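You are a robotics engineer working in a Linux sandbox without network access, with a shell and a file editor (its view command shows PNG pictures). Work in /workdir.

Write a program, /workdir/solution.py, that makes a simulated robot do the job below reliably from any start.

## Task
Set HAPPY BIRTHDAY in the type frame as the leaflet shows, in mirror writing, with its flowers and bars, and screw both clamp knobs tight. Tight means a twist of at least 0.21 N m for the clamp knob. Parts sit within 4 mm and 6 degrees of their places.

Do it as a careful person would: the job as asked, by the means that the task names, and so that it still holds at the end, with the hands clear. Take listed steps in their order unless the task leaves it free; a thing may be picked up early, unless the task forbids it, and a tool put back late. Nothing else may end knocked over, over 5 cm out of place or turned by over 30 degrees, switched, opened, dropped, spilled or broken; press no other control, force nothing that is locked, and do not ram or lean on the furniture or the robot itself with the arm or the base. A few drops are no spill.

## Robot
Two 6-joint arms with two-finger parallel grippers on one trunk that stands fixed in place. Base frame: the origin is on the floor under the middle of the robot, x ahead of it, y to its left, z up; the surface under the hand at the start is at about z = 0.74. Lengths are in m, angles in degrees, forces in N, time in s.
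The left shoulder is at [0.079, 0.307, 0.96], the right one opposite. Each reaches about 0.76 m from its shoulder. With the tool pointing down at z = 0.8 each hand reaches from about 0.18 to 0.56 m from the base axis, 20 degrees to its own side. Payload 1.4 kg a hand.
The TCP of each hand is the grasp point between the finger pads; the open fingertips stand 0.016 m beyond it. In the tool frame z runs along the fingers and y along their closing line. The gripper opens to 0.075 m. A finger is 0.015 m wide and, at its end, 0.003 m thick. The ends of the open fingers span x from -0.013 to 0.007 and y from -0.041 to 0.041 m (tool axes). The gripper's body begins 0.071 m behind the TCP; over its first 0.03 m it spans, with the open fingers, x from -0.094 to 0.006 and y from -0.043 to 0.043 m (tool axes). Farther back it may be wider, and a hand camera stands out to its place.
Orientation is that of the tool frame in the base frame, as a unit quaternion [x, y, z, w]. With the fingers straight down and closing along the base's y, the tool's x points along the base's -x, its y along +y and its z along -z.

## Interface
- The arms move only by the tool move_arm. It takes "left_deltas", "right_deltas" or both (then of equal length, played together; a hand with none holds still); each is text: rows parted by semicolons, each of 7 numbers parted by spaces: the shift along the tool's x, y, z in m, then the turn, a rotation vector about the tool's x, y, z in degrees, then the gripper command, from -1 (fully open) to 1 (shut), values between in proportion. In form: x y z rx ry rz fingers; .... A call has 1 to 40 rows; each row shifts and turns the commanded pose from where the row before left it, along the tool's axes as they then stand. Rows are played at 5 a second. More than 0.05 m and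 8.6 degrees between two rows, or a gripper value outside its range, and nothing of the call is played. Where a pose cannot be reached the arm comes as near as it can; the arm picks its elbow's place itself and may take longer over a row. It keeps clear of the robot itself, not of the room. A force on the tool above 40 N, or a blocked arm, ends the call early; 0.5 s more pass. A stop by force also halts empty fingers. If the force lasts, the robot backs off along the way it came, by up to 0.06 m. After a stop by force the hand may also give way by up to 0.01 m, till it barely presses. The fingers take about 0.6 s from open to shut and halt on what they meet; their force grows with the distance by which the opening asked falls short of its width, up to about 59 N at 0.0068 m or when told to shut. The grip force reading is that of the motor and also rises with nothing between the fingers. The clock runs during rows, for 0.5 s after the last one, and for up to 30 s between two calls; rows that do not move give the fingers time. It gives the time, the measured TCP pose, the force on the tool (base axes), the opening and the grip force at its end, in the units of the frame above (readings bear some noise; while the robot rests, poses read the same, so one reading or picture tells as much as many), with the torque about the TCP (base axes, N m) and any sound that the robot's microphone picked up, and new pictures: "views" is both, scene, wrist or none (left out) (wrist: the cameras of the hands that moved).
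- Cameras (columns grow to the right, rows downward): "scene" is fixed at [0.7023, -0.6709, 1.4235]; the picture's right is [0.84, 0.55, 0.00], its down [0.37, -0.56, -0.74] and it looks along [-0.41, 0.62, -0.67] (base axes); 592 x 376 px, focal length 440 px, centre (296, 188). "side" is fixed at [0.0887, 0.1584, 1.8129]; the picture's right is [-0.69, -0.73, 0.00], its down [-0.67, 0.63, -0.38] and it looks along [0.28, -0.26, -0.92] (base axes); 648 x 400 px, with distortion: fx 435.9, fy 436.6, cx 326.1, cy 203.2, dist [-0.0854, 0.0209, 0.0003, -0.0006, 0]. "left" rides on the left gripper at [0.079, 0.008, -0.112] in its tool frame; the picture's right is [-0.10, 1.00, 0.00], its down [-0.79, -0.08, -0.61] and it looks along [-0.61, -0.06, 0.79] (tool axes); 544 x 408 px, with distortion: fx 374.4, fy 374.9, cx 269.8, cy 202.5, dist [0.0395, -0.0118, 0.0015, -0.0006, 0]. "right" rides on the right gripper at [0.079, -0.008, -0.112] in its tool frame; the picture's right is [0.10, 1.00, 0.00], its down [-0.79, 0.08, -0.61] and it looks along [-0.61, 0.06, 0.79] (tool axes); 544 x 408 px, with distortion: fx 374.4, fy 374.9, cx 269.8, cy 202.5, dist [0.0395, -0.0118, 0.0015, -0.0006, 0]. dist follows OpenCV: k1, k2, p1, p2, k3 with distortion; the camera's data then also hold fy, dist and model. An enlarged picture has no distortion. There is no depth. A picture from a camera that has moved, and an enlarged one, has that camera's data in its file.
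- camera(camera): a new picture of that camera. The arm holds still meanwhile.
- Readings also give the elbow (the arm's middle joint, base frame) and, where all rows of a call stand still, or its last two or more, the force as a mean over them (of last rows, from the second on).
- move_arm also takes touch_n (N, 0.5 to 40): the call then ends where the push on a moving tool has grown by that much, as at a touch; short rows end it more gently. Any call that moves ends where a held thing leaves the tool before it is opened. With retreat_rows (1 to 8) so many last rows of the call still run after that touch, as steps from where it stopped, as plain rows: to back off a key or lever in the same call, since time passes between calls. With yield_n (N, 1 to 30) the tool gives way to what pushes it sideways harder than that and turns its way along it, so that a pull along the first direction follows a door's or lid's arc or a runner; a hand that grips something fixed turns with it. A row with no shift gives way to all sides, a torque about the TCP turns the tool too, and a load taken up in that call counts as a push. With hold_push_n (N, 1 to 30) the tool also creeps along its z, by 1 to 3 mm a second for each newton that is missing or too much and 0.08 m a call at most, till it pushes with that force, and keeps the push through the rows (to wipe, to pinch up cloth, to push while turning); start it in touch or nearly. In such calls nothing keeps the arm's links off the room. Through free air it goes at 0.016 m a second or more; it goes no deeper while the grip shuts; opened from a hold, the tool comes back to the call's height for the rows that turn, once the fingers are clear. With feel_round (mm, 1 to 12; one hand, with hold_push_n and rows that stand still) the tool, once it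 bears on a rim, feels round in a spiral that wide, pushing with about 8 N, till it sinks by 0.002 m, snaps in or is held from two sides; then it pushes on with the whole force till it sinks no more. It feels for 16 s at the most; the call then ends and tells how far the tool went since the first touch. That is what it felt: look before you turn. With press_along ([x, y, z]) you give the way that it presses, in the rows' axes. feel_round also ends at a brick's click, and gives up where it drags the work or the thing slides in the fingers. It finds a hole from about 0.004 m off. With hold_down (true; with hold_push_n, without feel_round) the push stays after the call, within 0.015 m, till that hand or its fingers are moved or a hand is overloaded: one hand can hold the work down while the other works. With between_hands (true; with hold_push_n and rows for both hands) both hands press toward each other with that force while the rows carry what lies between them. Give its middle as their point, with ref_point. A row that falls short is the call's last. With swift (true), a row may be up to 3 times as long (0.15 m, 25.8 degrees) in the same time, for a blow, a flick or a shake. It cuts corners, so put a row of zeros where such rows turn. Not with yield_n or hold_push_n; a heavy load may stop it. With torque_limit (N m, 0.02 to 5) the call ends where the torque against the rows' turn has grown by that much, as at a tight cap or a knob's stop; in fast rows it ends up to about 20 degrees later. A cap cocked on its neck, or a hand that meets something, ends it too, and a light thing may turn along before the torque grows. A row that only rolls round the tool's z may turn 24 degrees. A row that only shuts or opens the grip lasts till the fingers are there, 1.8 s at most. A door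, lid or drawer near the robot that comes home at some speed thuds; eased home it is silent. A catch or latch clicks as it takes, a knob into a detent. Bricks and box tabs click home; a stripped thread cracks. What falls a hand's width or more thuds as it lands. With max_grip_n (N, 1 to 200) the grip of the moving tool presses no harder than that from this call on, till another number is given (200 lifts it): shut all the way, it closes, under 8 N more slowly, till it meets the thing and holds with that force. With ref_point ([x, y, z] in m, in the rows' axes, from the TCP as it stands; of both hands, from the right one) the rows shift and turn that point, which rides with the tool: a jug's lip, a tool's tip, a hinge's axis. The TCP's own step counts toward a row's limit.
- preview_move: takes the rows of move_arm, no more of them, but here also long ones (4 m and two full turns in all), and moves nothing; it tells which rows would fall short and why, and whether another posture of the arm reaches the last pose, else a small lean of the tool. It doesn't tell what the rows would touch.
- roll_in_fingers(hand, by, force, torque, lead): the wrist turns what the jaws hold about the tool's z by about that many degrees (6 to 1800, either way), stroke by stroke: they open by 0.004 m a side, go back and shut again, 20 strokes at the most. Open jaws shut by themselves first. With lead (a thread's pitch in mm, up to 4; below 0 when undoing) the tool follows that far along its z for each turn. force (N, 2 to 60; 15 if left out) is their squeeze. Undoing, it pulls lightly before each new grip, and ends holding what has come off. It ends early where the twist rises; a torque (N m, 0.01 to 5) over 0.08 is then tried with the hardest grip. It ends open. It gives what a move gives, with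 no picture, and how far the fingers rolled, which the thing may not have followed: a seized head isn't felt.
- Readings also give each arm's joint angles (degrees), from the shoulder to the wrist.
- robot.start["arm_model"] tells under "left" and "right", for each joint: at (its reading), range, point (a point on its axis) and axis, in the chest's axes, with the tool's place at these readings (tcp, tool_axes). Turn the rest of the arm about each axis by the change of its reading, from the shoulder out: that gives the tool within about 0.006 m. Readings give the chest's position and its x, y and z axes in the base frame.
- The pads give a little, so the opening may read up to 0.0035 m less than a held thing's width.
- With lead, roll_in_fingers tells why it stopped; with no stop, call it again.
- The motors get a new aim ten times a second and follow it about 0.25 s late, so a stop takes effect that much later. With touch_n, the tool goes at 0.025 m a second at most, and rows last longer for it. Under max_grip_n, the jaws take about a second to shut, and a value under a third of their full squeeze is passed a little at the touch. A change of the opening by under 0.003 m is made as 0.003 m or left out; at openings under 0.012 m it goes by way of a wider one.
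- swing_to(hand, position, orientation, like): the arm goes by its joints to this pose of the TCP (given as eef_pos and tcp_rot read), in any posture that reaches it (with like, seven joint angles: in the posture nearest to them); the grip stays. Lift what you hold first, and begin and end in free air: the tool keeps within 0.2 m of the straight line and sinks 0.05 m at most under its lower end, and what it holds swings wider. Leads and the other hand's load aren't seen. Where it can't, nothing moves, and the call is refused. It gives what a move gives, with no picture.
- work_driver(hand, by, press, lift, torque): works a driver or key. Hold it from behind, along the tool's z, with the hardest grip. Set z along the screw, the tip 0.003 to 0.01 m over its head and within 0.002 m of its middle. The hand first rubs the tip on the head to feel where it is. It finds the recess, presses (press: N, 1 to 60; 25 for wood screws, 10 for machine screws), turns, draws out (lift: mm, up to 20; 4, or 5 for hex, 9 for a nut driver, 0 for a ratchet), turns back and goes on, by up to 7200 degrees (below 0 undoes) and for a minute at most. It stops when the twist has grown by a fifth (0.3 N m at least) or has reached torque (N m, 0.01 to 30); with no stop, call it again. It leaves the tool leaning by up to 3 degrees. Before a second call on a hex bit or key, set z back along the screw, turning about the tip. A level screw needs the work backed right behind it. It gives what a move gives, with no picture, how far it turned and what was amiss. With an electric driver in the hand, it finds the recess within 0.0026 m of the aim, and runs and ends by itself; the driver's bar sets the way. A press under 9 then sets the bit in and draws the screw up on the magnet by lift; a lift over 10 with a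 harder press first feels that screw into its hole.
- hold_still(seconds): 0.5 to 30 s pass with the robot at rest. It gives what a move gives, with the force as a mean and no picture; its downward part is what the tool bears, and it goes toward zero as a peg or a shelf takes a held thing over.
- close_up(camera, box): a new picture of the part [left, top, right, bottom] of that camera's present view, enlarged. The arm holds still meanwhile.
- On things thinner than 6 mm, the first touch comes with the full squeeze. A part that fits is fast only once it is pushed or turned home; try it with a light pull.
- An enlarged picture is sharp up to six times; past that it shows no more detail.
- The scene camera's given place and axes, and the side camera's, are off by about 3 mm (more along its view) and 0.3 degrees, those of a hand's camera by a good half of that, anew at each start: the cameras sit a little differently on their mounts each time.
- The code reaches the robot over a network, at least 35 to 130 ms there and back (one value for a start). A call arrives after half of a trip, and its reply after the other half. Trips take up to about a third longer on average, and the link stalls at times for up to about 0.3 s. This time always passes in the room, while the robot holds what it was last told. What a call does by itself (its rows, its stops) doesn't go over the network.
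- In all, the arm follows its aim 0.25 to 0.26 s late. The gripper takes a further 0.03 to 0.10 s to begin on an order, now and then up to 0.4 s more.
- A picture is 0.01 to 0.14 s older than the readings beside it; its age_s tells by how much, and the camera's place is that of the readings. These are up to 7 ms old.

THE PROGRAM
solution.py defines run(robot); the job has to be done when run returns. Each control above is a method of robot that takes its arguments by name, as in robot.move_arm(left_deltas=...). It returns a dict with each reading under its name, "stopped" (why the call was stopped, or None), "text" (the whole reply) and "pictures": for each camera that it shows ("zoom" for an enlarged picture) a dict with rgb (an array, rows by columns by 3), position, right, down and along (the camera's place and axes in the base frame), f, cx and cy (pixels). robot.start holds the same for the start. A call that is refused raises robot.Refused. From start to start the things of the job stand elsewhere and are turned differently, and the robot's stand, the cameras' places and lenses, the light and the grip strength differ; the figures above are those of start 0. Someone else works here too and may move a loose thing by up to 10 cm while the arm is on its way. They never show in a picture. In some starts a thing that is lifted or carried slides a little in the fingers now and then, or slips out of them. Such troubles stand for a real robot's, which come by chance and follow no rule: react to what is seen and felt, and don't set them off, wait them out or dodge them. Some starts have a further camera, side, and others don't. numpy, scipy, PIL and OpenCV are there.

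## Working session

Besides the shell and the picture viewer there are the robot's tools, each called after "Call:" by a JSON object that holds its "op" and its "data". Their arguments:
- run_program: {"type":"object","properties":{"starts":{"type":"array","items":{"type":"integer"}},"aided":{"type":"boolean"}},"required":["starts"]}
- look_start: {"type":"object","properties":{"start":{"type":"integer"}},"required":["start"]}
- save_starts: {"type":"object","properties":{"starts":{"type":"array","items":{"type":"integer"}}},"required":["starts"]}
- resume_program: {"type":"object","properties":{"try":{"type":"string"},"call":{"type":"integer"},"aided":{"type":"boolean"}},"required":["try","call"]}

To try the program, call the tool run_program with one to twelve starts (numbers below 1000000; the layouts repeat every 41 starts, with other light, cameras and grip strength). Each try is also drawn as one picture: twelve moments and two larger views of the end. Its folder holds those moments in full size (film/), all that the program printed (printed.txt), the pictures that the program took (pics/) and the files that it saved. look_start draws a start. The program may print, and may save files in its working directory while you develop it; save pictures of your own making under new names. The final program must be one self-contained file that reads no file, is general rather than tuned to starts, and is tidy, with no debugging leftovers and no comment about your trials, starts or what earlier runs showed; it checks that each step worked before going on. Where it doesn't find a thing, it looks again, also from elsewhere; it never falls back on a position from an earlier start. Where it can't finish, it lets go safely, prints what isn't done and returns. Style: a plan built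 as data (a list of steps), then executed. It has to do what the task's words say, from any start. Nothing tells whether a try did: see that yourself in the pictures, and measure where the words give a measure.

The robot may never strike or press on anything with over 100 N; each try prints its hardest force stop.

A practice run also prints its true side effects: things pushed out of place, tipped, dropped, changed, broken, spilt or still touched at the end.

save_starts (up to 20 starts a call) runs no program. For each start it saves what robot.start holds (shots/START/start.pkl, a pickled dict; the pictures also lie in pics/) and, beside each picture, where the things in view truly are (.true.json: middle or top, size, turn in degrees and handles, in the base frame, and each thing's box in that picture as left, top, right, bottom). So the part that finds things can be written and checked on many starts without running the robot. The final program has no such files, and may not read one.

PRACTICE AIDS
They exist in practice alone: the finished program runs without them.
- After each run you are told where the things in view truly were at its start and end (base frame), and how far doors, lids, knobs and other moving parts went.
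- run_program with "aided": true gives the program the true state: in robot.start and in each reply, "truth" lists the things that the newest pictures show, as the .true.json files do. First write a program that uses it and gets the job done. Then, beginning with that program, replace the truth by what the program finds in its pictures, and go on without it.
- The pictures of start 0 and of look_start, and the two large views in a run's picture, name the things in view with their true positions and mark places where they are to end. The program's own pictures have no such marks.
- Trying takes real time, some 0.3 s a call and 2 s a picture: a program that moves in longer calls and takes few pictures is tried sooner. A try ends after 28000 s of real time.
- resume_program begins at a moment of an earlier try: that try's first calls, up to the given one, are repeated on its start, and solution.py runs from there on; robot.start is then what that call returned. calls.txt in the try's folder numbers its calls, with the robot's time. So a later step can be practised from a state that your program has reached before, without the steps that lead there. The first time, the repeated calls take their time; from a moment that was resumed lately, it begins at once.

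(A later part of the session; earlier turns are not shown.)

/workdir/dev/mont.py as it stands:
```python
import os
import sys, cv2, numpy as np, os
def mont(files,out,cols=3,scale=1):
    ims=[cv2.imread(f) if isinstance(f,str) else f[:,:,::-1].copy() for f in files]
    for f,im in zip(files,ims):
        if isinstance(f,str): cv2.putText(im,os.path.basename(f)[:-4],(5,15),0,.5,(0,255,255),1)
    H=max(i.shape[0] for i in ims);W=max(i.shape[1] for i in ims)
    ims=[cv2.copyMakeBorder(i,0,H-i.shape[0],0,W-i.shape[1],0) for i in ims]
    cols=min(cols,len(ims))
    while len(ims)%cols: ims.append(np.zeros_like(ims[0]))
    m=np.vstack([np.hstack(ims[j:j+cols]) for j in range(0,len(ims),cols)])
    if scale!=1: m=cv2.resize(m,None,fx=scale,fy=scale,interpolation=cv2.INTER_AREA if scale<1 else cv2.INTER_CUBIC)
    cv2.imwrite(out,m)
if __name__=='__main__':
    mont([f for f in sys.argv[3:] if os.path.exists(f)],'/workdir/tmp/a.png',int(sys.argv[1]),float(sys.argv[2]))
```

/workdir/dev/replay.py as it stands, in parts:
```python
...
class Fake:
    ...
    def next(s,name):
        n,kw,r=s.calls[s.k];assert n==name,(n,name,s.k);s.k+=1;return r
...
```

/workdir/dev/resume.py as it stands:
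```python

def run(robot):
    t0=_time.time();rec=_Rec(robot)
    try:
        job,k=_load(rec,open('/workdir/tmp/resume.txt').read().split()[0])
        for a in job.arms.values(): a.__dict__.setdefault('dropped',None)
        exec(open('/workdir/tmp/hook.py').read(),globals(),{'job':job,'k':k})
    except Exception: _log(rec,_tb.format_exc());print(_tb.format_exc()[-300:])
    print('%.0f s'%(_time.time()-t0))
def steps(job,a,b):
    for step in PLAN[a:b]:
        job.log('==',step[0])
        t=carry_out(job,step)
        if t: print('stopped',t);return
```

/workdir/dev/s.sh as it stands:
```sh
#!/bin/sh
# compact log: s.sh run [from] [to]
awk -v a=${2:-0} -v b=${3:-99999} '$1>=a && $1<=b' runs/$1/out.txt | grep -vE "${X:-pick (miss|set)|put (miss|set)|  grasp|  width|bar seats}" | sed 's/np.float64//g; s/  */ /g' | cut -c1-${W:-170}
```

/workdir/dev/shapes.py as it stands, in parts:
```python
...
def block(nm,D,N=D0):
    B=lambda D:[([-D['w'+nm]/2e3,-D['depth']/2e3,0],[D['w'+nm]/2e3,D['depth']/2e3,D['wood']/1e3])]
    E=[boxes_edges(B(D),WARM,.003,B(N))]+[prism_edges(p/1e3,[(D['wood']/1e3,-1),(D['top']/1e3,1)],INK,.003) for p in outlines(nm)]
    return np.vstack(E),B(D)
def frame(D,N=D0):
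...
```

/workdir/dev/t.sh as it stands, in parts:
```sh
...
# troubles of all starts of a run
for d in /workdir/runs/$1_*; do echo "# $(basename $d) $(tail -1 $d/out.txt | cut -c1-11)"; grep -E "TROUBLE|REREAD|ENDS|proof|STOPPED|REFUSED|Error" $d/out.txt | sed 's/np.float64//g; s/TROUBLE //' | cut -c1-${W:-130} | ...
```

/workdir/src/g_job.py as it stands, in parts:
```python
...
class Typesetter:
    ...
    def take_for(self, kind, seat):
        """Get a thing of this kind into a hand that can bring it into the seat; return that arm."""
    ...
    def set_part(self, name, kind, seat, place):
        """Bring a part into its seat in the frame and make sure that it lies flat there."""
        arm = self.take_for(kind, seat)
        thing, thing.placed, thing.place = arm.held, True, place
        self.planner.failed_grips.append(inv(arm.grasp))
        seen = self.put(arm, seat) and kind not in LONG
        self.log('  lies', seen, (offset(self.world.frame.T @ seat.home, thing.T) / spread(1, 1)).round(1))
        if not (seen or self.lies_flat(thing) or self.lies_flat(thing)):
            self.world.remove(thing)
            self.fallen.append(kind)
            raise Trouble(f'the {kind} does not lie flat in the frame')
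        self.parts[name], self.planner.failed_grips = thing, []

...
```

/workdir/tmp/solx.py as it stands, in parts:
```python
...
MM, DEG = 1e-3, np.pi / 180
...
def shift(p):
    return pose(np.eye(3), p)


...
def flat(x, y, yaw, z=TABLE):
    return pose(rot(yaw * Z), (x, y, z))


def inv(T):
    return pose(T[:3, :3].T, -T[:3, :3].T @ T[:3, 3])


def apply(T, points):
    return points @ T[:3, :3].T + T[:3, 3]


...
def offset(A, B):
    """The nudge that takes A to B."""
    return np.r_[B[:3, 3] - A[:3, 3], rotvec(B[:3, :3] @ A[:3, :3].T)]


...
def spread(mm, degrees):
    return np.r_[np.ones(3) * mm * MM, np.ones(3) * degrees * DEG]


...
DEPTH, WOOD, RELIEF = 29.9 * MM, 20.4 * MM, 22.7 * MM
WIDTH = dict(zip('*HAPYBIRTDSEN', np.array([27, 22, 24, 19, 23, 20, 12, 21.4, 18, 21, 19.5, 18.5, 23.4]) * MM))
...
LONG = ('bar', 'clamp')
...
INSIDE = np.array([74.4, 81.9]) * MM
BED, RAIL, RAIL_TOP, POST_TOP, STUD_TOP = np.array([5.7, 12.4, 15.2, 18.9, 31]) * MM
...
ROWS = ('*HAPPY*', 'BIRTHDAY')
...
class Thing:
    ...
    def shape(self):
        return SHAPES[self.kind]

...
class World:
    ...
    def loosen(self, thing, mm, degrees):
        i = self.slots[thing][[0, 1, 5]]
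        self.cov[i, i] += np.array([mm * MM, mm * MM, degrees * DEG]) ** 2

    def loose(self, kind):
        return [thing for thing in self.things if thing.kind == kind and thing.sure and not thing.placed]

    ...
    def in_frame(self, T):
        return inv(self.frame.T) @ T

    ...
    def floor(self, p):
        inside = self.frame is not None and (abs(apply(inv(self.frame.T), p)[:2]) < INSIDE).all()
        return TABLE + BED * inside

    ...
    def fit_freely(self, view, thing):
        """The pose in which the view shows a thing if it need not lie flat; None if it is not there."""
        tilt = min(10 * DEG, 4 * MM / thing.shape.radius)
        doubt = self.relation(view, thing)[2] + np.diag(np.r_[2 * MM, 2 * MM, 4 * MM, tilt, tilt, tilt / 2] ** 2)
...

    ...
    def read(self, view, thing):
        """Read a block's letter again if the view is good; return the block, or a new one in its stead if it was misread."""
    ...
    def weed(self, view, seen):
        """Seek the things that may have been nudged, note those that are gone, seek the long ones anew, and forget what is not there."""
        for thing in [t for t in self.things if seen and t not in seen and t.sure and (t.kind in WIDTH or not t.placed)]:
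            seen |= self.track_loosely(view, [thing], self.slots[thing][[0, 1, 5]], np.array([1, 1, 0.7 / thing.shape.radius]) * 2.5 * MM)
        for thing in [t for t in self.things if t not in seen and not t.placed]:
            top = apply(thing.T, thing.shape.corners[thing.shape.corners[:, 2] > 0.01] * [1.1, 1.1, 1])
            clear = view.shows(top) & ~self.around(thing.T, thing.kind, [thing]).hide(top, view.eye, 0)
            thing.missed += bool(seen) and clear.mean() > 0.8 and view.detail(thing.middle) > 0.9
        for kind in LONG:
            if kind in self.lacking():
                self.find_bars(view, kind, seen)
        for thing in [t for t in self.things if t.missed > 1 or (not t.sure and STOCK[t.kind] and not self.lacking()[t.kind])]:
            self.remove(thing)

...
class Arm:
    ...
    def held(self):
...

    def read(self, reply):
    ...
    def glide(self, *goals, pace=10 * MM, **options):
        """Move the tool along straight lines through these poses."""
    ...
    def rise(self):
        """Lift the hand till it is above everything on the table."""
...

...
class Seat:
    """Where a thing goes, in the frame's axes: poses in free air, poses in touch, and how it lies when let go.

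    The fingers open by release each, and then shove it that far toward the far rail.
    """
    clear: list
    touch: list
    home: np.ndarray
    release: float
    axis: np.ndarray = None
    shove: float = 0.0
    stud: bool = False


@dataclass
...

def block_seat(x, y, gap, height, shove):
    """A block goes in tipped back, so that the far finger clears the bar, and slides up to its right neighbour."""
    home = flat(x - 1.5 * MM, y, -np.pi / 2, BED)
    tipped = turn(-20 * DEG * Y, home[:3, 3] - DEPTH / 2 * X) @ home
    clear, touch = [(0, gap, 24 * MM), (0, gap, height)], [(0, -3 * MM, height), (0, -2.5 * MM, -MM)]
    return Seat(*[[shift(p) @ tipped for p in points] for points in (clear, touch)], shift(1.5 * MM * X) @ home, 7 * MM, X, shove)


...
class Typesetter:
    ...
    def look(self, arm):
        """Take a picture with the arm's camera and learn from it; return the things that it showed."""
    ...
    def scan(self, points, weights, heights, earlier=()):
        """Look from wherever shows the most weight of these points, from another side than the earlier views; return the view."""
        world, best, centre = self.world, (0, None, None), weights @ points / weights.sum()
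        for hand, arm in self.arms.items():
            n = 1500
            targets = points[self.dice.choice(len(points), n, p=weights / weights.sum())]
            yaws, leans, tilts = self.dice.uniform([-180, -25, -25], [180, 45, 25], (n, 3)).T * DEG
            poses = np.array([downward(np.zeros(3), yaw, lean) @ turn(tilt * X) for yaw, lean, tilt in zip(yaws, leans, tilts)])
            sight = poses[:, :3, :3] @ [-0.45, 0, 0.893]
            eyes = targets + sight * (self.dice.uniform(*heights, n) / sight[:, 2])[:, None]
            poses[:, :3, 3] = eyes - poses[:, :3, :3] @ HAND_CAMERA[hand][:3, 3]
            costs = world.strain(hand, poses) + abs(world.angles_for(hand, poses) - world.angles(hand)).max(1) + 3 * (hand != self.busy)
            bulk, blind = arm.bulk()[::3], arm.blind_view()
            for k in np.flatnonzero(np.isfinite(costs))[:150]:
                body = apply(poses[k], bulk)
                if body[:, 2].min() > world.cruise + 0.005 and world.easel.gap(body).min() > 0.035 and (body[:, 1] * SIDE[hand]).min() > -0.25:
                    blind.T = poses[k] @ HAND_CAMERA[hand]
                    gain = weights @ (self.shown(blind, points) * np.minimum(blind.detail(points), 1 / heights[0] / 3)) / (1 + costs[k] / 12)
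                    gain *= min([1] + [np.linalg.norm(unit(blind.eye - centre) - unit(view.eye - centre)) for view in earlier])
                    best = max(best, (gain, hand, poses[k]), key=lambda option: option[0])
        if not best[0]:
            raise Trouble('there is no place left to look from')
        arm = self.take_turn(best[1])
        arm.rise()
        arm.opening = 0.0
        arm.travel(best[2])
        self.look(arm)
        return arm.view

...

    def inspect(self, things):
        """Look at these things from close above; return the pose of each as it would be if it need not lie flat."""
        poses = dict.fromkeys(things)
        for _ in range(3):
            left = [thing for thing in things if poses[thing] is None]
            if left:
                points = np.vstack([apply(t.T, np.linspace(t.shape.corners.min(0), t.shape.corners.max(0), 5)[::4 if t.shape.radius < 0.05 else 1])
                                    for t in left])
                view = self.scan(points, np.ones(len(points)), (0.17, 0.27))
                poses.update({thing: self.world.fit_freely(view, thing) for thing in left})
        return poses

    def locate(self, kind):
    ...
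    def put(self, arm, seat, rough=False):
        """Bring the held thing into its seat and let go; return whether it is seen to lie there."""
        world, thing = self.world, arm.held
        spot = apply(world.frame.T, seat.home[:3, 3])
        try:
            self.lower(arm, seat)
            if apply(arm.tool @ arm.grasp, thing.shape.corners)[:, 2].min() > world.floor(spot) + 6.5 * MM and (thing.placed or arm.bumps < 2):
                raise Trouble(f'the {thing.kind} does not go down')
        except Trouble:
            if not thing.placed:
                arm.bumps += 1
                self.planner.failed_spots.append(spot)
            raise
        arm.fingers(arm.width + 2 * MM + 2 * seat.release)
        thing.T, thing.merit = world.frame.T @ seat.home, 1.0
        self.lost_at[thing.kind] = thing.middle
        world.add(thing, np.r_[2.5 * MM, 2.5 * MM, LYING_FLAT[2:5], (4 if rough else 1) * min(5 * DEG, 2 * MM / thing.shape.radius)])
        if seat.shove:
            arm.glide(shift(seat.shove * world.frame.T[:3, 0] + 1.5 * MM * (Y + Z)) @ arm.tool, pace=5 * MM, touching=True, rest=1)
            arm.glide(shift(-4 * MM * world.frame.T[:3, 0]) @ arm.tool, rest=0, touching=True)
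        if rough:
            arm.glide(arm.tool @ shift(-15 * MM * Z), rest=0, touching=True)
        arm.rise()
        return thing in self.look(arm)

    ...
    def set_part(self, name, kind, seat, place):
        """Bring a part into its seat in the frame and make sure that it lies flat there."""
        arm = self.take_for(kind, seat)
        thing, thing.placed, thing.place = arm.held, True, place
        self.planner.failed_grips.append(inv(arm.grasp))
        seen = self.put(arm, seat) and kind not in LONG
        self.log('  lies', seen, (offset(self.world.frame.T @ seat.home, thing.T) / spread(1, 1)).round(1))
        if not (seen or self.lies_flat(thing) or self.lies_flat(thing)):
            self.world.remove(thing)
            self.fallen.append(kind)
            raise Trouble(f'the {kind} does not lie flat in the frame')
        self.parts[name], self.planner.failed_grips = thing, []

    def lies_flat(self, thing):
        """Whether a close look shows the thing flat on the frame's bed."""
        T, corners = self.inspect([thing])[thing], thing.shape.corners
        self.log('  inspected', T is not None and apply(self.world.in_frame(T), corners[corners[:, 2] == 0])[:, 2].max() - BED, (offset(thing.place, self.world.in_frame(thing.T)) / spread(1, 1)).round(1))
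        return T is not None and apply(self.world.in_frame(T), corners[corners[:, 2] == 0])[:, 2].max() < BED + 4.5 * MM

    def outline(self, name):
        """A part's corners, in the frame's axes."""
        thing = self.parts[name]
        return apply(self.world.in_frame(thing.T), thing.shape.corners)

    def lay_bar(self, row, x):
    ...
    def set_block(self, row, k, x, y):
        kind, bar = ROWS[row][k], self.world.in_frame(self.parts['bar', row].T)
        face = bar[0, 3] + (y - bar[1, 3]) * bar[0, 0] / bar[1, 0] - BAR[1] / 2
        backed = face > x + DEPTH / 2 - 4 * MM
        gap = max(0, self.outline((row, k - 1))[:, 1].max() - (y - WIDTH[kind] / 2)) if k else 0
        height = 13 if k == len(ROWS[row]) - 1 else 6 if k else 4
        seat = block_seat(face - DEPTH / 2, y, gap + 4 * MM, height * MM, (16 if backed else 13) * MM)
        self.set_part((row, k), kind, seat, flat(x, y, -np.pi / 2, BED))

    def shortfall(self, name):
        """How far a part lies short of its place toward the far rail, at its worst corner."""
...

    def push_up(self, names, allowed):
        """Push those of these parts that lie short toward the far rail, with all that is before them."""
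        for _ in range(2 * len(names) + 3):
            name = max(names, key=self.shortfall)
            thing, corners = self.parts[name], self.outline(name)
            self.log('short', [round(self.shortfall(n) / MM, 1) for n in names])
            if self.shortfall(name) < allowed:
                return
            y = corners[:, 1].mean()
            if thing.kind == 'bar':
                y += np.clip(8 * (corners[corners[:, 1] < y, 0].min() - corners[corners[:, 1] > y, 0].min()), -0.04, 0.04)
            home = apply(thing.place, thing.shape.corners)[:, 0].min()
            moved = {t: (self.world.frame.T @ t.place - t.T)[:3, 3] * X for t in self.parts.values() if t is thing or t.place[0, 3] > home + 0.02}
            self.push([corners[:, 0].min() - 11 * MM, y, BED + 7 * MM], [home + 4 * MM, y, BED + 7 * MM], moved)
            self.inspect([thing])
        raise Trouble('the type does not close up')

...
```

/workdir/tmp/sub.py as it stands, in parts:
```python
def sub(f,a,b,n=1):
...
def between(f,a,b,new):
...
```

View /workdir/tmp/a.png

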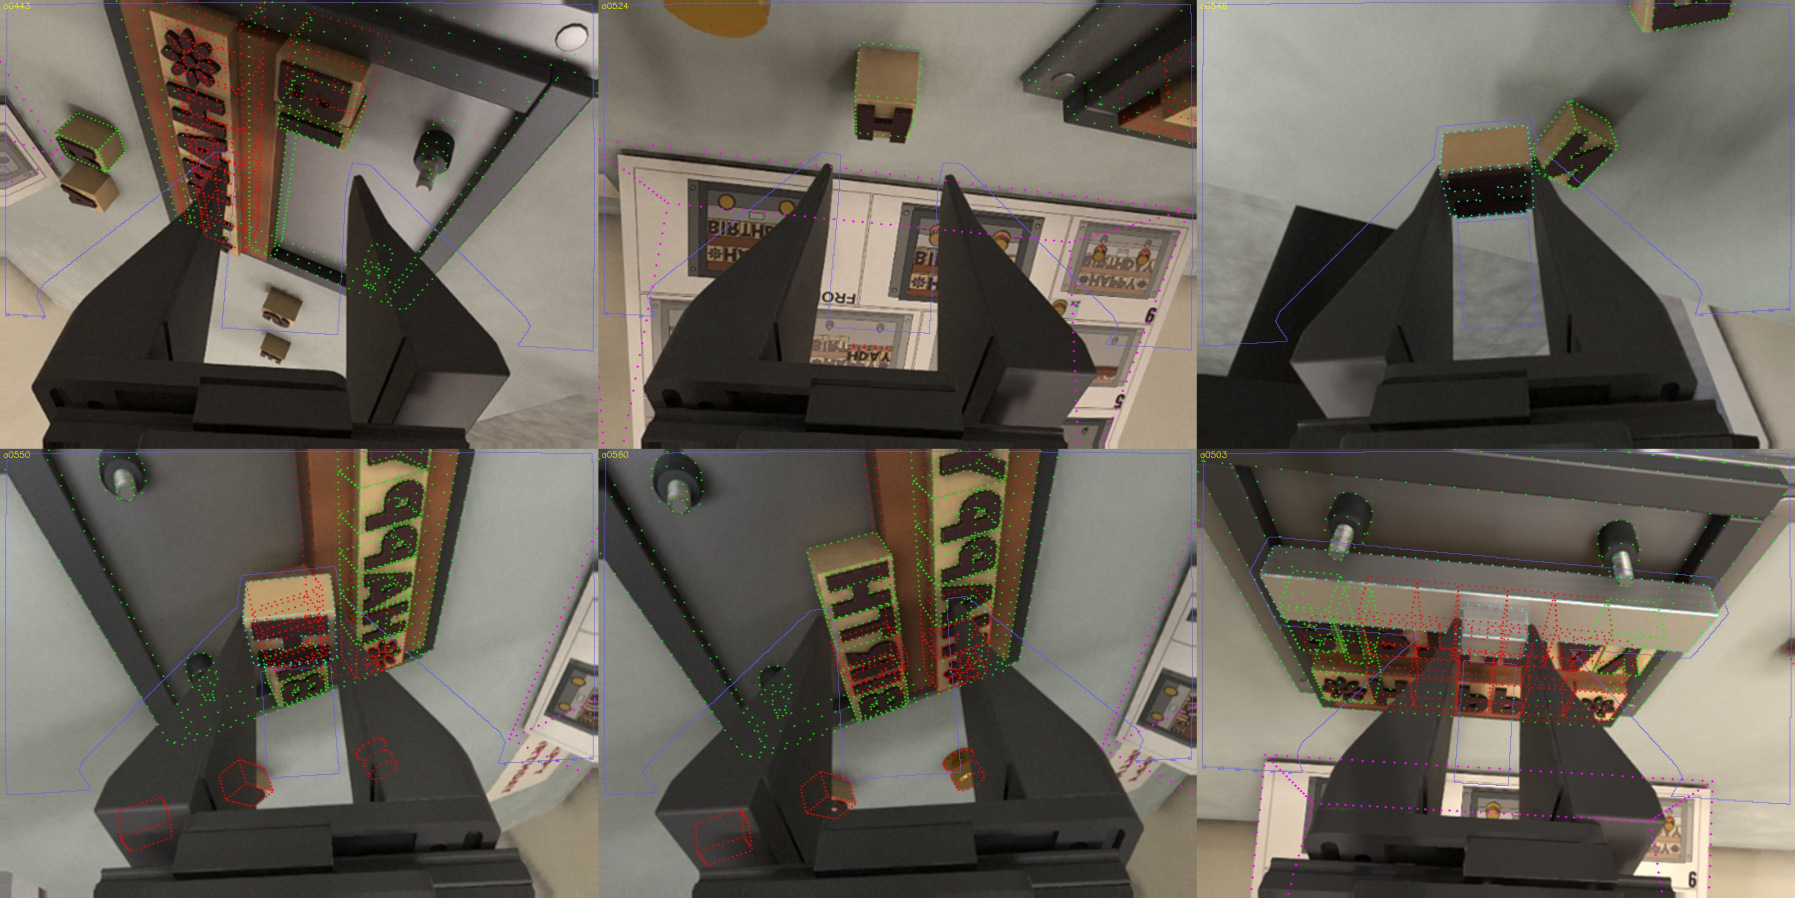

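```bash
cd /workdir; sh dev/s.sh 044_start30 318 500 | grep -v "stroke from" | cut -c1-110 | head -60
```

```text
 335 593 put down [-0.7 2.3 1.6 0.6 0.1 -0.1]
 338 596 lies False [-4.8 -0. -0. 0. -0. -0.3]
 340 600 inspected 0.0008117093024263408 [-10.2 -0.3 -0. 0. -0. -0.3]
 340 600 == close up the first row
 340 600 short [(10.7)]
 340 600 push 0.12598423201940065 left
 346 614 stroked [-5.6 -1.1 0. -0.1 1.1 -0.4]
 351 622 short [(2.3)]
 351 622 push 0.12980162815545454 left
 355 630 stroked [-5.8 -1.7 0.4 -0.1 1.2 -0.5]
 360 636 short [(2.1)]
 360 636 push 0.13199073640511605 left
 364 644 stroked [-5.5 -0.9 -0.2 0.2 1.2 -0.6]
 369 652 short [(2.5)]
 369 652 push 0.15847525233126636 left
 373 661 stroked [-5.6 -0.8 0.2 -0.2 0.8 -0.5]
 378 668 short [(2.7)]
 378 668 push 0.18232970216037742 left
 383 677 stroked [-6. -1.5 -0.1 0. 0.7 -0.6]
 388 684 TROUBLE close up the first row the type does not close up 
 390 686 short [(2.5)]
 390 686 push 0.15163511817272907 left
 394 694 stroked [-5.7 0.3 -0.3 0.3 1.1 -0.2]
 399 701 short [(2.7)]
 399 701 push 0.15418955480822583 left
 403 709 stroked [-5.6 -1.4 0.6 -0.1 1.1 -0.6]
 408 716 short [(2.4)]
 408 716 push 0.140524497129148 left
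 412 724 stroked [-5.8 -0.4 0. -0.1 0.8 -0.1]
 417 731 short [(2.7)]
 417 731 push 0.1552656542487204 left
 421 739 stroked [-5.5 -1.3 0. -0.2 1.1 -0.3]
 426 746 short [(2.4)]
 426 746 push 0.13279854800372803 left
 430 754 stroked [-5.3 -0.1 -0.3 -0. 0.8 -0.4]
 435 761 TROUBLE close up the first row the type does not close up 
 437 763 short [(2.8)]
 437 763 push 0.16095317682436228 left
 441 772 stroked [-5.4 -0.3 -0.2 0.1 0.9 -0.5]
 446 779 short [(2.4)]
 446 779 push 0.1512502488564498 left
 450 787 stroked [-5.6 -0.7 -0.4 -0.2 0.8 -0.3]
 455 794 short [(2.8)]
 455 794 push 0.16136821181682925 left
 459 802 stroked [-5.7 -0.9 0. -0. 0.8 -0.5]
 464 809 short [(3.1)]
 464 809 push 0.19246444253821338 left
 468 819 stroked [-4.9 -0.1 -2. 0.3 1. -0.2]
 473 827 short [(1.6)]
 473 827 push 0.11035787070384656 left
 477 836 stroked [-5.7 -1. 0.3 0.1 1.1 -0.4]
 482 842 TROUBLE close up the first row the type does not close up 
 484 844 short [(2.7)]
 484 844 push 0.1546804562047489 left
 488 852 stroked [-5.6 -0.8 -0.3 0.2 1.1 -0.6]
 493 859 short [(2.4)]
 493 859 push 0.13041864792212918 left
 497 867 stroked [-5.7 -1. -0.8 0.1 1.1 -0.4]
```

```bash
cd /workdir; grep -h -A8 "== close up the first row" runs/04[014]_*/out.txt | grep -E "short|stroked" | sed 's/np.float64//g' | awk '{ $1="";$2=""; printf "%s |", substr($0,1,22)}' | cut -c1-2500; echo; grep -c "" /dev/null; for d in runs/04[014]_*; do grep -A14 "== close up the first row" $d/out.txt | grep "short" | sed 's/np.float64//g' | awk '{printf "%s ",$4}'; done; echo; cd runs/044_start30; ls o03[4-7]*; python3 ../../dev/mont.py 2 0.8 o0351.jpg o0360.jpg o0369.jpg o0378.jpg
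```

```text
  short [(12.6)] |  stroked [-5. -0.4 -0 |  short [(0.3)] |  short [(10.3)] |  stroked [-5.3 1.5 -1 |  short [(0.1)] |  short [(8.2)] |  stroked [-5.2 1.6 -2 |  short [(3.7)] |  stroked [-5.1 1.5 -2 |  short [(17.1)] |  stroked [-5. -0.9 -0 |  short [(0.2)] |  short [(10.3)] |  stroked [-5.2 -0.3 - |  short [(0.2)] |  short [(21.3)] |  stroked [-6.1 -1.1 - |  short [(0.4)] |  short [(10.1)] |  stroked [-4.9 -1.8 - |  short [(0.4)] |  short [(6.4)] |  stroked [-5.2 -0. -3 |  short [(0.4)] |  short [(13.1)] |  stroked [-4.3 -0.7 - |  short [(0.2)] |  short [(6.5)] |  stroked [-5.2 -0.6 - |  short [(0.5)] |  short [(8.8)] |  stroked [-4.8 0.8 -0 |  short [(-0.2)] |  short [(9.1)] |  stroked [-5. 0.6 -0. |  short [(0.1)] |  short [(11.7)] |  stroked [-4.9 0.2 -0 |  short [(0.4)] |  short [(9.0)] |  stroked [-5.2 -0.4 - |  short [(3.5)] |  stroked [-5.4 -0.5 - |  short [(9.8)] |  stroked [-5. -0.2 -1 |  short [(0.3)] |  short [(11.0)] |  stroked [-5.3 0. -1. |  short [(1.7)] |  stroked [-5.2 -1.3 - |  short [(9.0)] |  stroked [-4.9 -0.4 - |  short [(0.0)] |  short [(20.1)] |  stroked [-6.2 -1.4 - |  short [(0.7)] |  short [(7.1)] |  stroked [-5.3 1.4 -0 |  short [(0.6)] |  short [(7.5)] |  stroked [-5.1 -1.1 - |  short [(0.3)] |  short [(9.1)] |  stroked [-5.2 1.5 -1 |  short [(0.5)] |  short [(19.6)] |  stroked [-5.7 -2.5 - |  short [(0.6)] |  short [(8.8)] |  stroked [-5.2 -1.2 - |  short [(0.5)] |  short [(9.6)] |  stroked [-5.2 -0.7 - |  short [(0.1)] |  short [(9.3)] |  stroked [-5.5 -0. -1 |  short [(-0.0)] |  short [(10.7)] |  stroked [-5.6 -1.1 0 |  short [(2.3)] |  stroked [-5.8 -1.7 0 |

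0
[(12.6)] [(0.3)] [(10.3)] [(0.1)] [(8.2)] [(3.7)] [(0.7)] [(17.1)] [(0.2)] [(10.3)] [(0.2)] [(21.3)] [(0.4)] [(10.1)] [(0.4)] [(6.4)] [(0.4)] [(13.1)] [(0.2)] [(6.5)] [(0.5)] [(8.8)] [(-0.2)] [(9.1)] [(0.1)] [(11.7)] [(0.4)] [(9.0)] [(3.5)] [(-0.1)] [(9.8)] [(0.3)] [(11.0)] [(1.7)] [(0.3)] [(9.0)] [(0.0)] [(20.1)] [(0.7)] [(7.1)] [(0.6)] [(7.5)] [(0.3)] [(9.1)] [(0.5)] [(19.6)] [(0.6)] [(8.8)] [(0.5)] [(9.6)] [(0.1)] [(9.3)] [(-0.0)] [(10.7)] [(2.3)] [(2.1)] [(2.5)] 
o0340.jpg
o0344.jpg
o0349.jpg
o0351.jpg
o0353.jpg
o0358.jpg
o0360.jpg
o0362.jpg
o0367.jpg
o0369.jpg
o0371.jpg
o0376.jpg
o0378.jpg
```

View /workdir/tmp/a.png

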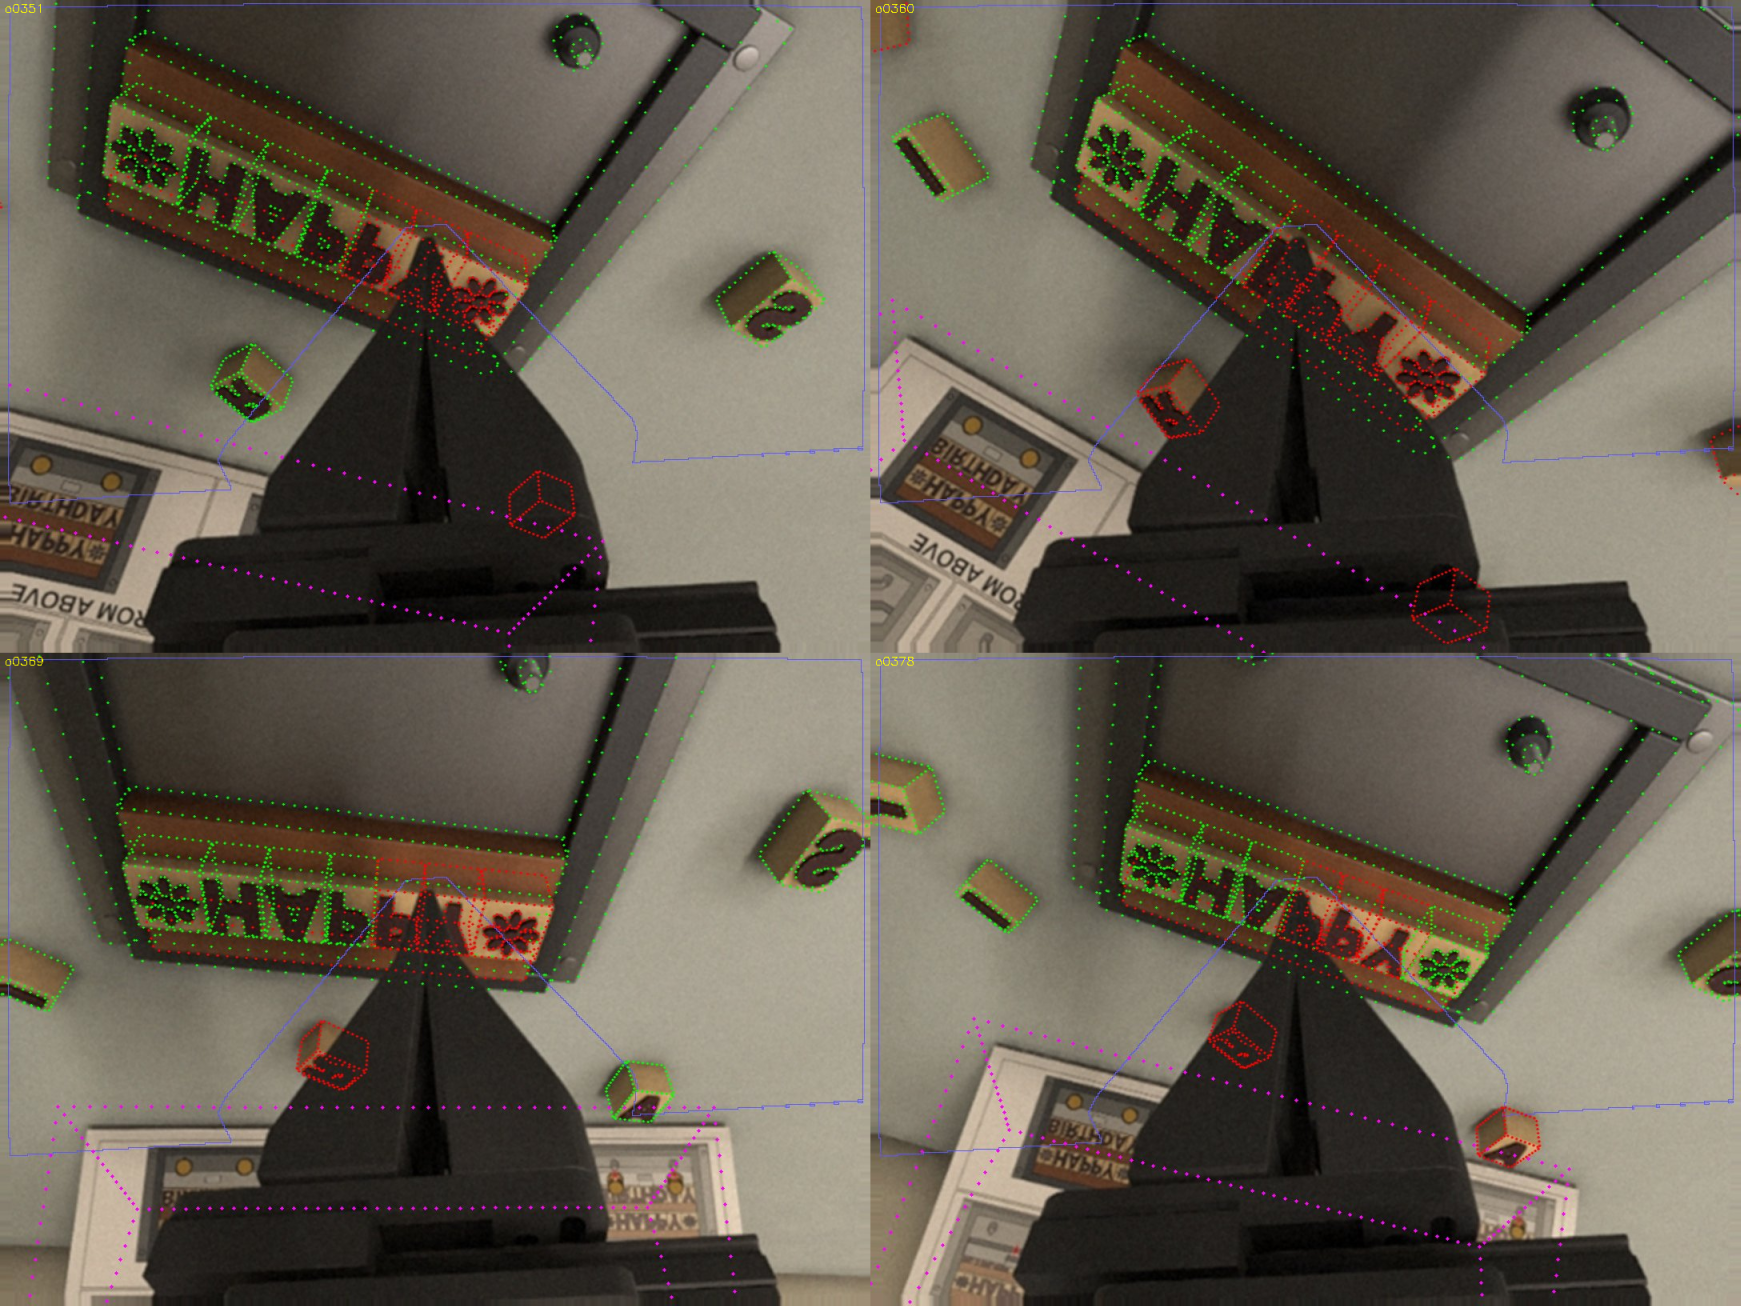

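```bash
cd /workdir; cp -r src tmp/src_044; cd tmp; cat sub.py; cat > e56.py <<'E'
from sub import *
G,D,F='g_job','d_world','f_plan'
import os
p=lambda n:'/workdir/src/%s.py'%n
def S(f,a,b):
    s=open(p(f)).read();assert s.count(a)==1,(f,a,s.count(a));open(p(f),'w').write(s.replace(a,b))
S(F,'''    The fingers open by release each, and then shove it that far toward the far rail.
''','''    It may hang that high when the fingers open by release each; they then shove it that far toward the far rail.
''')
S(F,'''    stud: bool = False
''','''    stud: bool = False
    hang: float = 6.5 * MM
''')
S(F,'''def block_seat(x, y, gap, height, shove):
    """A block goes in tipped back, so that the far finger clears the bar, and slides up to its right neighbour."""
''','''def block_seat(x, y, gap, height, shove):
    """A block goes in tipped back, so that the far finger clears the bar, and slides up to its right neighbour at this height."""
''')
S(G,'''            if apply(arm.tool @ arm.grasp, thing.shape.corners)[:, 2].min() > world.floor(spot) + 6.5 * MM and (thing.placed or arm.bumps < 2):
''','''            hang = apply(arm.tool @ arm.grasp, thing.shape.corners)[:, 2].min() - world.floor(spot)
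            if hang > seat.hang and (thing.placed or arm.bumps < 2):
''')
S(G,'''        if seat.shove:
            arm.glide(shift(seat.shove''','''        if thing.placed:
            world.make_room(thing)
        if seat.shove:
            arm.glide(shift(seat.shove''')
S(G,'''        arm.rise()
        return thing in self.look(arm)

    def lay_down''','''        arm.rise()
        return thing in self.look(arm) and not (thing.placed and hang > 3 * MM)

    def lay_down''')
S(G,'''    def inspect(self, things):
        """Look at these things from close above; return the pose of each as it would be if it need not lie flat."""
        poses = dict.fromkeys(things)
        for _ in range(3):
            left = [thing for thing in things if poses[thing] is None]
            if left:
                points = np.vstack([apply(t.T, np.linspace(t.shape.corners.min(0), t.shape.corners.max(0), 5)[::4 if t.shape.radius < 0.05 else 1])
                                    for t in left])
                view = self.scan(points, np.ones(len(points)), (0.17, 0.27))
                poses.update({thing: self.world.fit_freely(view, thing) for thing in left})
        return poses
''','''    def inspect(self, thing, most):
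        """Look at a thing from close above, each time from another side; yield its pose as it would be if it need not lie flat."""
        views, corners = [], thing.shape.corners
        for _ in range(most):
            points = apply(thing.T, np.linspace(corners.min(0), corners.max(0), 5 if thing.kind in LONG else 2))
            views.append(self.scan(points, np.ones(len(points)), (0.17, 0.27), views[-2:]))
            T = self.world.fit_freely(views[-1], thing)
            if T is not None:
                yield T
''')
S(G,'''        seen = self.put(arm, seat) and kind not in LONG
''','''        seen = self.put(arm, seat) and kind not in LONG and place[1, 3] < INSIDE[1] - WIDTH[kind]
''')
S(G,'''        if not (seen or self.lies_flat(thing) or self.lies_flat(thing)):
''','''        if not (seen or self.lies_flat(thing)):
''')
s=open(p(G)).read();a=s.index('    def lies_flat(self');b=s.index('    def outline(self')
s=s[:a]+'''    def lies_flat(self, thing):
        """Whether close looks from different sides agree that the thing lies flat on the frame's bed."""
        votes, foot = 0, thing.shape.corners[thing.shape.corners[:, 2] == 0]
        for T in self.inspect(thing, 7):
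            self.log('  inspected', round(apply(self.world.in_frame(T), foot)[:, 2].max() / MM - BED / MM, 1), (offset(thing.place, self.world.in_frame(thing.T)) / spread(1, 1))[[0, 1, 5]].round(1))
            votes += 1 if apply(self.world.in_frame(T), foot)[:, 2].max() < BED + 4.5 * MM else -1
            if abs(votes) == 2:
                break
        return votes > 0

'''+s[b:]
open(p(G),'w').write(s)
S(G,'''        height = 13 if k == len(ROWS[row]) - 1 else 6 if k else 4
        seat = block_seat(face - DEPTH / 2, y, gap + 4 * MM, height * MM, (16 if backed else 13) * MM)
''','''        last = k == len(ROWS[row]) - 1
        seat = block_seat(face - DEPTH / 2, y, gap + 4 * MM, (13 if last else 6 if k else 4) * MM, (16 if backed else 13) * MM)
        if last:
            seat.hang = 4.5 * MM
''')
S(G,'''        """Push those of these parts that lie short toward the far rail, with all that is before them."""
        for _ in range(2 * len(names) + 3):
            name = max(names, key=self.shortfall)
            thing, corners = self.parts[name], self.outline(name)
            self.log('short', [round(self.shortfall(n) / MM, 1) for n in names])
            if self.shortfall(name) < allowed:
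                return
''','''        """Push those of these parts that lie short toward the far rail, with all that is before them.

        What still looks a little short after several pushes has gone as far as it goes.
        """
        pushes = Counter()
        for _ in range(2 * len(names) + 4):
            excess = {name: self.shortfall(name) - np.interp(pushes[name], (1, 4), (allowed, 3.6 * MM)) for name in names}
            name = max(excess, key=excess.get)
            thing, corners = self.parts[name], self.outline(name)
            self.log('short', [round(self.shortfall(n) / MM, 1) for n in names])
            if excess[name] < 0:
                return
            pushes[name] += 1
''')
S(G,'''            self.inspect([thing])
''','''            next(self.inspect(thing, 3), None)
''')
S(D,'''    def loose(self, kind):
''','''    def make_room(self, block):
        """A block that is slid into its place pushes those on its right into theirs."""
        for thing in self.things:
            if thing.place is not None and thing.kind in WIDTH and thing is not block and abs(thing.place - block.place)[0, 3] < MM:
                gap = (self.in_frame(thing.T) - thing.place)[1, 3]
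                if gap > 2.5 * MM:
                    thing.T = shift((MM - gap) * self.frame.T[:3, 1]) @ thing.T
                    self.loosen(thing, 1.5, 2)

    def loose(self, kind):
''')
S(D,'''        for thing in [t for t in self.things if seen and t not in seen and t.sure and (t.kind in WIDTH or not t.placed)]:
''','''        empty = not self.held[view.hand]
        for thing in [t for t in self.things if seen and t not in seen and t.sure and (not t.placed or (t.kind in WIDTH and empty))]:
''')
E
python3 e56.py; grep -n "\.place\b" /workdir/src/*.py | cut -c1-160; grep -n "inspect(" /workdir/src/*.py
```

```text
def sub(f,a,b,n=1):
    f='/workdir/src/'+f.removesuffix('.py')+'.py';s=open(f).read();assert s.count(a)>=1,(f,a);assert n==0 or s.count(a)==1,('many',f,a);open(f,'w').write(s.replace(a,b))
def between(f,a,b,new):
    f='/workdir/src/'+f.removesuffix('.py')+'.py';s=open(f).read();i=s.index(a);j=s.index(b,i) if b else len(s);open(f,'w').write(s[:i]+new+s[j:])
/workdir/src/d_world.py:104:            if thing.place is not None and thing.kind in WIDTH and thing is not block and abs(thing.place - block.place)[0, 3] < MM:
/workdir/src/d_world.py:105:                gap = (self.in_frame(thing.T) - thing.place)[1, 3]
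/workdir/src/g_job.py:431:        thing, thing.placed, thing.place = arm.held, True, place
/workdir/src/g_job.py:445:            self.log('  inspected', round(apply(self.world.in_frame(T), foot)[:, 2].max() / MM - BED / MM, 1), (offset(thing.place, se
/workdir/src/g_job.py:481:        return apply(thing.place, thing.shape.corners)[:, 0].min() - self.outline(name)[:, 0].min()
/workdir/src/g_job.py:500:            home = apply(thing.place, thing.shape.corners)[:, 0].min()
/workdir/src/g_job.py:501:            moved = {t: (self.world.frame.T @ t.place - t.T)[:3, 3] * X for t in self.parts.values() if t is thing or t.place[0, 3] > 
/workdir/src/g_job.py:589:        parts = {thing for thing in self.parts.values() if thing.place is not None}
/workdir/src/g_job.py:597:        misses = {thing: offset(thing.place, self.world.in_frame(thing.T)) for thing in parts}
/workdir/src/g_job.py:126:    def inspect(self, thing, most):
/workdir/src/g_job.py:444:        for T in self.inspect(thing, 7):
/workdir/src/g_job.py:503:            next(self.inspect(thing, 3), None)
```

```bash
cd /workdir/tmp; cat > e57.py <<'E'
from sub import *
sub('d_world','if thing.place is not None and thing.kind in WIDTH and thing is not block and abs(thing.place - block.place)[0, 3] < MM:','if thing.placed and thing.kind in WIDTH and abs(thing.place - block.place)[0, 3] < MM:')
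between('g_job','''        arm = self.take_for(kind, seat)
        thing, thing.placed, thing.place''','''        self.log('  lies',''','''        thing, seen = next((t for t in self.world.things if t.placed and np.array_equal(t.place, place)), None), False
        if thing is None:
            arm = self.take_for(kind, seat)
            thing, thing.placed, thing.place = arm.held, True, place
            self.planner.failed_grips.append(inv(arm.grasp))
            seen = self.put(arm, seat) and kind not in LONG and place[1, 3] < INSIDE[1] - WIDTH[kind]
''')
E
python3 e57.py; cd ..; sed -n '/def set_part/,/def outline/p' src/g_job.py | cut -c1-150
echo runs/044_start29/s0528.pkl | sed 's#^#/workdir/#' > tmp/resume.txt
cat > tmp/hook.py <<'E'
def go(job,k):
    for a in job.arms.values(): a.read(job.robot.hold_still(seconds=0.5))
    _bs=block_seat
    class S2(Seat):
        def __setattr__(s,n,v): object.__setattr__(s,n,8*MM if n=='hang' else v)
    def bs(*a):
        s=_bs(*a);s.__class__=S2;s.hang=1;return s
    globals()['block_seat']=bs
    steps(job,k,k+2)
go(job,k)
E
sh dev/build.sh dev/rec.py dev/ckpt.py dev/drop.py dev/resume.py
```

```text
    def set_part(self, name, kind, seat, place):
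        """Bring a part into its seat in the frame and make sure that it lies flat there."""
        thing, seen = next((t for t in self.world.things if t.placed and np.array_equal(t.place, place)), None), False
        if thing is None:
            arm = self.take_for(kind, seat)
            thing, thing.placed, thing.place = arm.held, True, place
            self.planner.failed_grips.append(inv(arm.grasp))
            seen = self.put(arm, seat) and kind not in LONG and place[1, 3] < INSIDE[1] - WIDTH[kind]
        self.log('  lies', seen, (offset(self.world.frame.T @ seat.home, thing.T) / spread(1, 1)).round(1))
        if not (seen or self.lies_flat(thing)):
            self.world.remove(thing)
            self.fallen.append(kind)
            raise Trouble(f'the {kind} does not lie flat in the frame')
        self.parts[name], self.planner.failed_grips = thing, []

    def lies_flat(self, thing):
        """Whether close looks from different sides agree that the thing lies flat on the frame's bed."""
        votes, foot = 0, thing.shape.corners[thing.shape.corners[:, 2] == 0]
        for T in self.inspect(thing, 7):
            self.log('  inspected', round(apply(self.world.in_frame(T), foot)[:, 2].max() / MM - BED / MM, 1), (offset(thing.place, self.world.in_fram
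            votes += 1 if apply(self.world.in_frame(T), foot)[:, 2].max() < BED + 4.5 * MM else -1
            if abs(votes) == 2:
                break
        return votes > 0

    def outline(self, name):
```

Call:
{"op": "resume_program", "data": {"try": "044_start29", "call": 528}}

```text
start 29: the program ran to its end; ended at 906 s after 32 calls; force stops 0; side effects: none; picture: runs/045_start29/film.png
truly, at the start (base frame, m): flower type block middle [0.361, -0.049, 0.752], turned -22.0 degrees; letter h type block middle [0.548, -0.311, 0.752], turned -42.0 degrees; letter a type block middle [0.411, 0.203, 0.752], turned -173.0 degrees; letter p type block middle [0.351, 0.259, 0.752], turned 178.0 degrees; letter p type block middle [0.457, -0.204, 0.752], turned -30.0 degrees; letter y type block middle [0.676, 0.304, 0.752], turned 39.0 degrees; flower type block middle [0.449, 0.34, 0.752], turned -74.0 degrees; letter b type block middle [0.434, 0.404, 0.752], turned 19.0 degrees; letter i type block middle [0.386, 0.112, 0.752], turned 127.0 degrees; letter r type block middle [0.407, 0.26, 0.752], turned 167.0 degrees; letter t type block middle [0.604, -0.354, 0.752], turned 22.0 degrees; letter h type block middle [0.483, 0.268, 0.752], turned 100.0 degrees; letter d type block middle [0.358, -0.175, 0.752], turned 98.0 degrees; letter a type block middle [0.578, 0.244, 0.752], turned 107.0 degrees; letter y type block middle [0.555, -0.207, 0.752], turned -93.0 degrees; spacing bar middle [0.598, 0.433, 0.747], turned 113.0 degrees
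truly, at the end (base frame, m): flower type block middle [0.558, 0.116, 0.758], turned -90.0 degrees; letter h type block middle [0.51, 0.051, 0.758], turned 90.0 degrees; letter a type block middle [0.51, 0.095, 0.758], turned -90.0 degrees; letter p type block middle [0.558, 0.051, 0.758], turned -90.0 degrees; letter p type block middle [0.558, 0.07, 0.758], turned -90.0 degrees; letter y type block middle [0.558, 0.091, 0.758], turned -90.0 degrees; flower type block middle [0.558, -0.018, 0.758], turned -90.0 degrees; letter b type block middle [0.51, -0.022, 0.758], turned -90.0 degrees; letter i type block middle [0.51, -0.006, 0.758], turned 90.0 degrees; letter r type block middle [0.51, 0.011, 0.758], turned -90.0 degrees; letter t type block middle [0.51, 0.031, 0.758], turned -90.0 degrees; letter h type block middle [0.558, 0.006, 0.758], turned 90.0 degrees; letter d type block middle [0.51, 0.072, 0.758], turned -90.0 degrees; letter a type block middle [0.558, 0.029, 0.758], turned -90.0 degrees; letter y type block middle [0.51, 0.119, 0.758], turned -90.0 degrees; spacing bar middle [0.582, 0.05, 0.753], turned 90.0 degrees
55 s
```

```bash
cd /workdir; X=XXXX sh dev/s.sh 045_start29 540 600 | cut -c1-140
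```

```text
 541 871 grasp [(array([-0.3, 0.2, -0.1, 0. , 0.1, 0. ]), 0.58), (array([-0.3, 0.1, -3.3, 0. , -6.9, 0.1]), 0.81)]
 543 875 grasp [(array([ 0.1, 0. , -0. , 0. , 0.7, 0. ]), 0.55), (array([-0.1, 0. , 2.5, 0.1, 5.4, -0.1]), 0.84)]
 545 877 grasp [(array([-0.1, 0. , 0. , 0. , -0.1, -0. ]), 0.78), (array([-0.2, 0. , 0.2, 0.1, -0.2, -0.1]), 0.78)]
 545 877 put miss [ 1.9 -1.6 -0.4 -0.3 0. -0.2]
 546 878 put set [ 0.6 0. -0.4 0.1 0.3 0.2]
 548 880 grasp [(array([-0. , 0.3, 0. , 0. , -0. , -0. ]), 0.47), (array([-1.6, 0.3, -1.1, -0.1, 1. , 0.2]), 0.47)]
 548 880 put miss [ 1.5 -0.9 0.5 0.1 0. -0.2]
 549 881 put set [ 0.4 -0.2 0.4 0.2 0.1 0.4]
 550 884 put down [-1.5 3.9 1.7 0.3 -0.3 0.3]
 555 890 lies False [-0. 0. 0. 0. -0. 0.]
 557 894 inspected 1.7 [-0.1 1.4 0. ]
 560 906 inspected 2.0 [-0. 1.3 -0.3]
 560 906 == close up the second row
 560 906 short [(0.2), (0.0), (0.1), (0.2), (0.2), (-0.0), (0.2), (0.1)]
```

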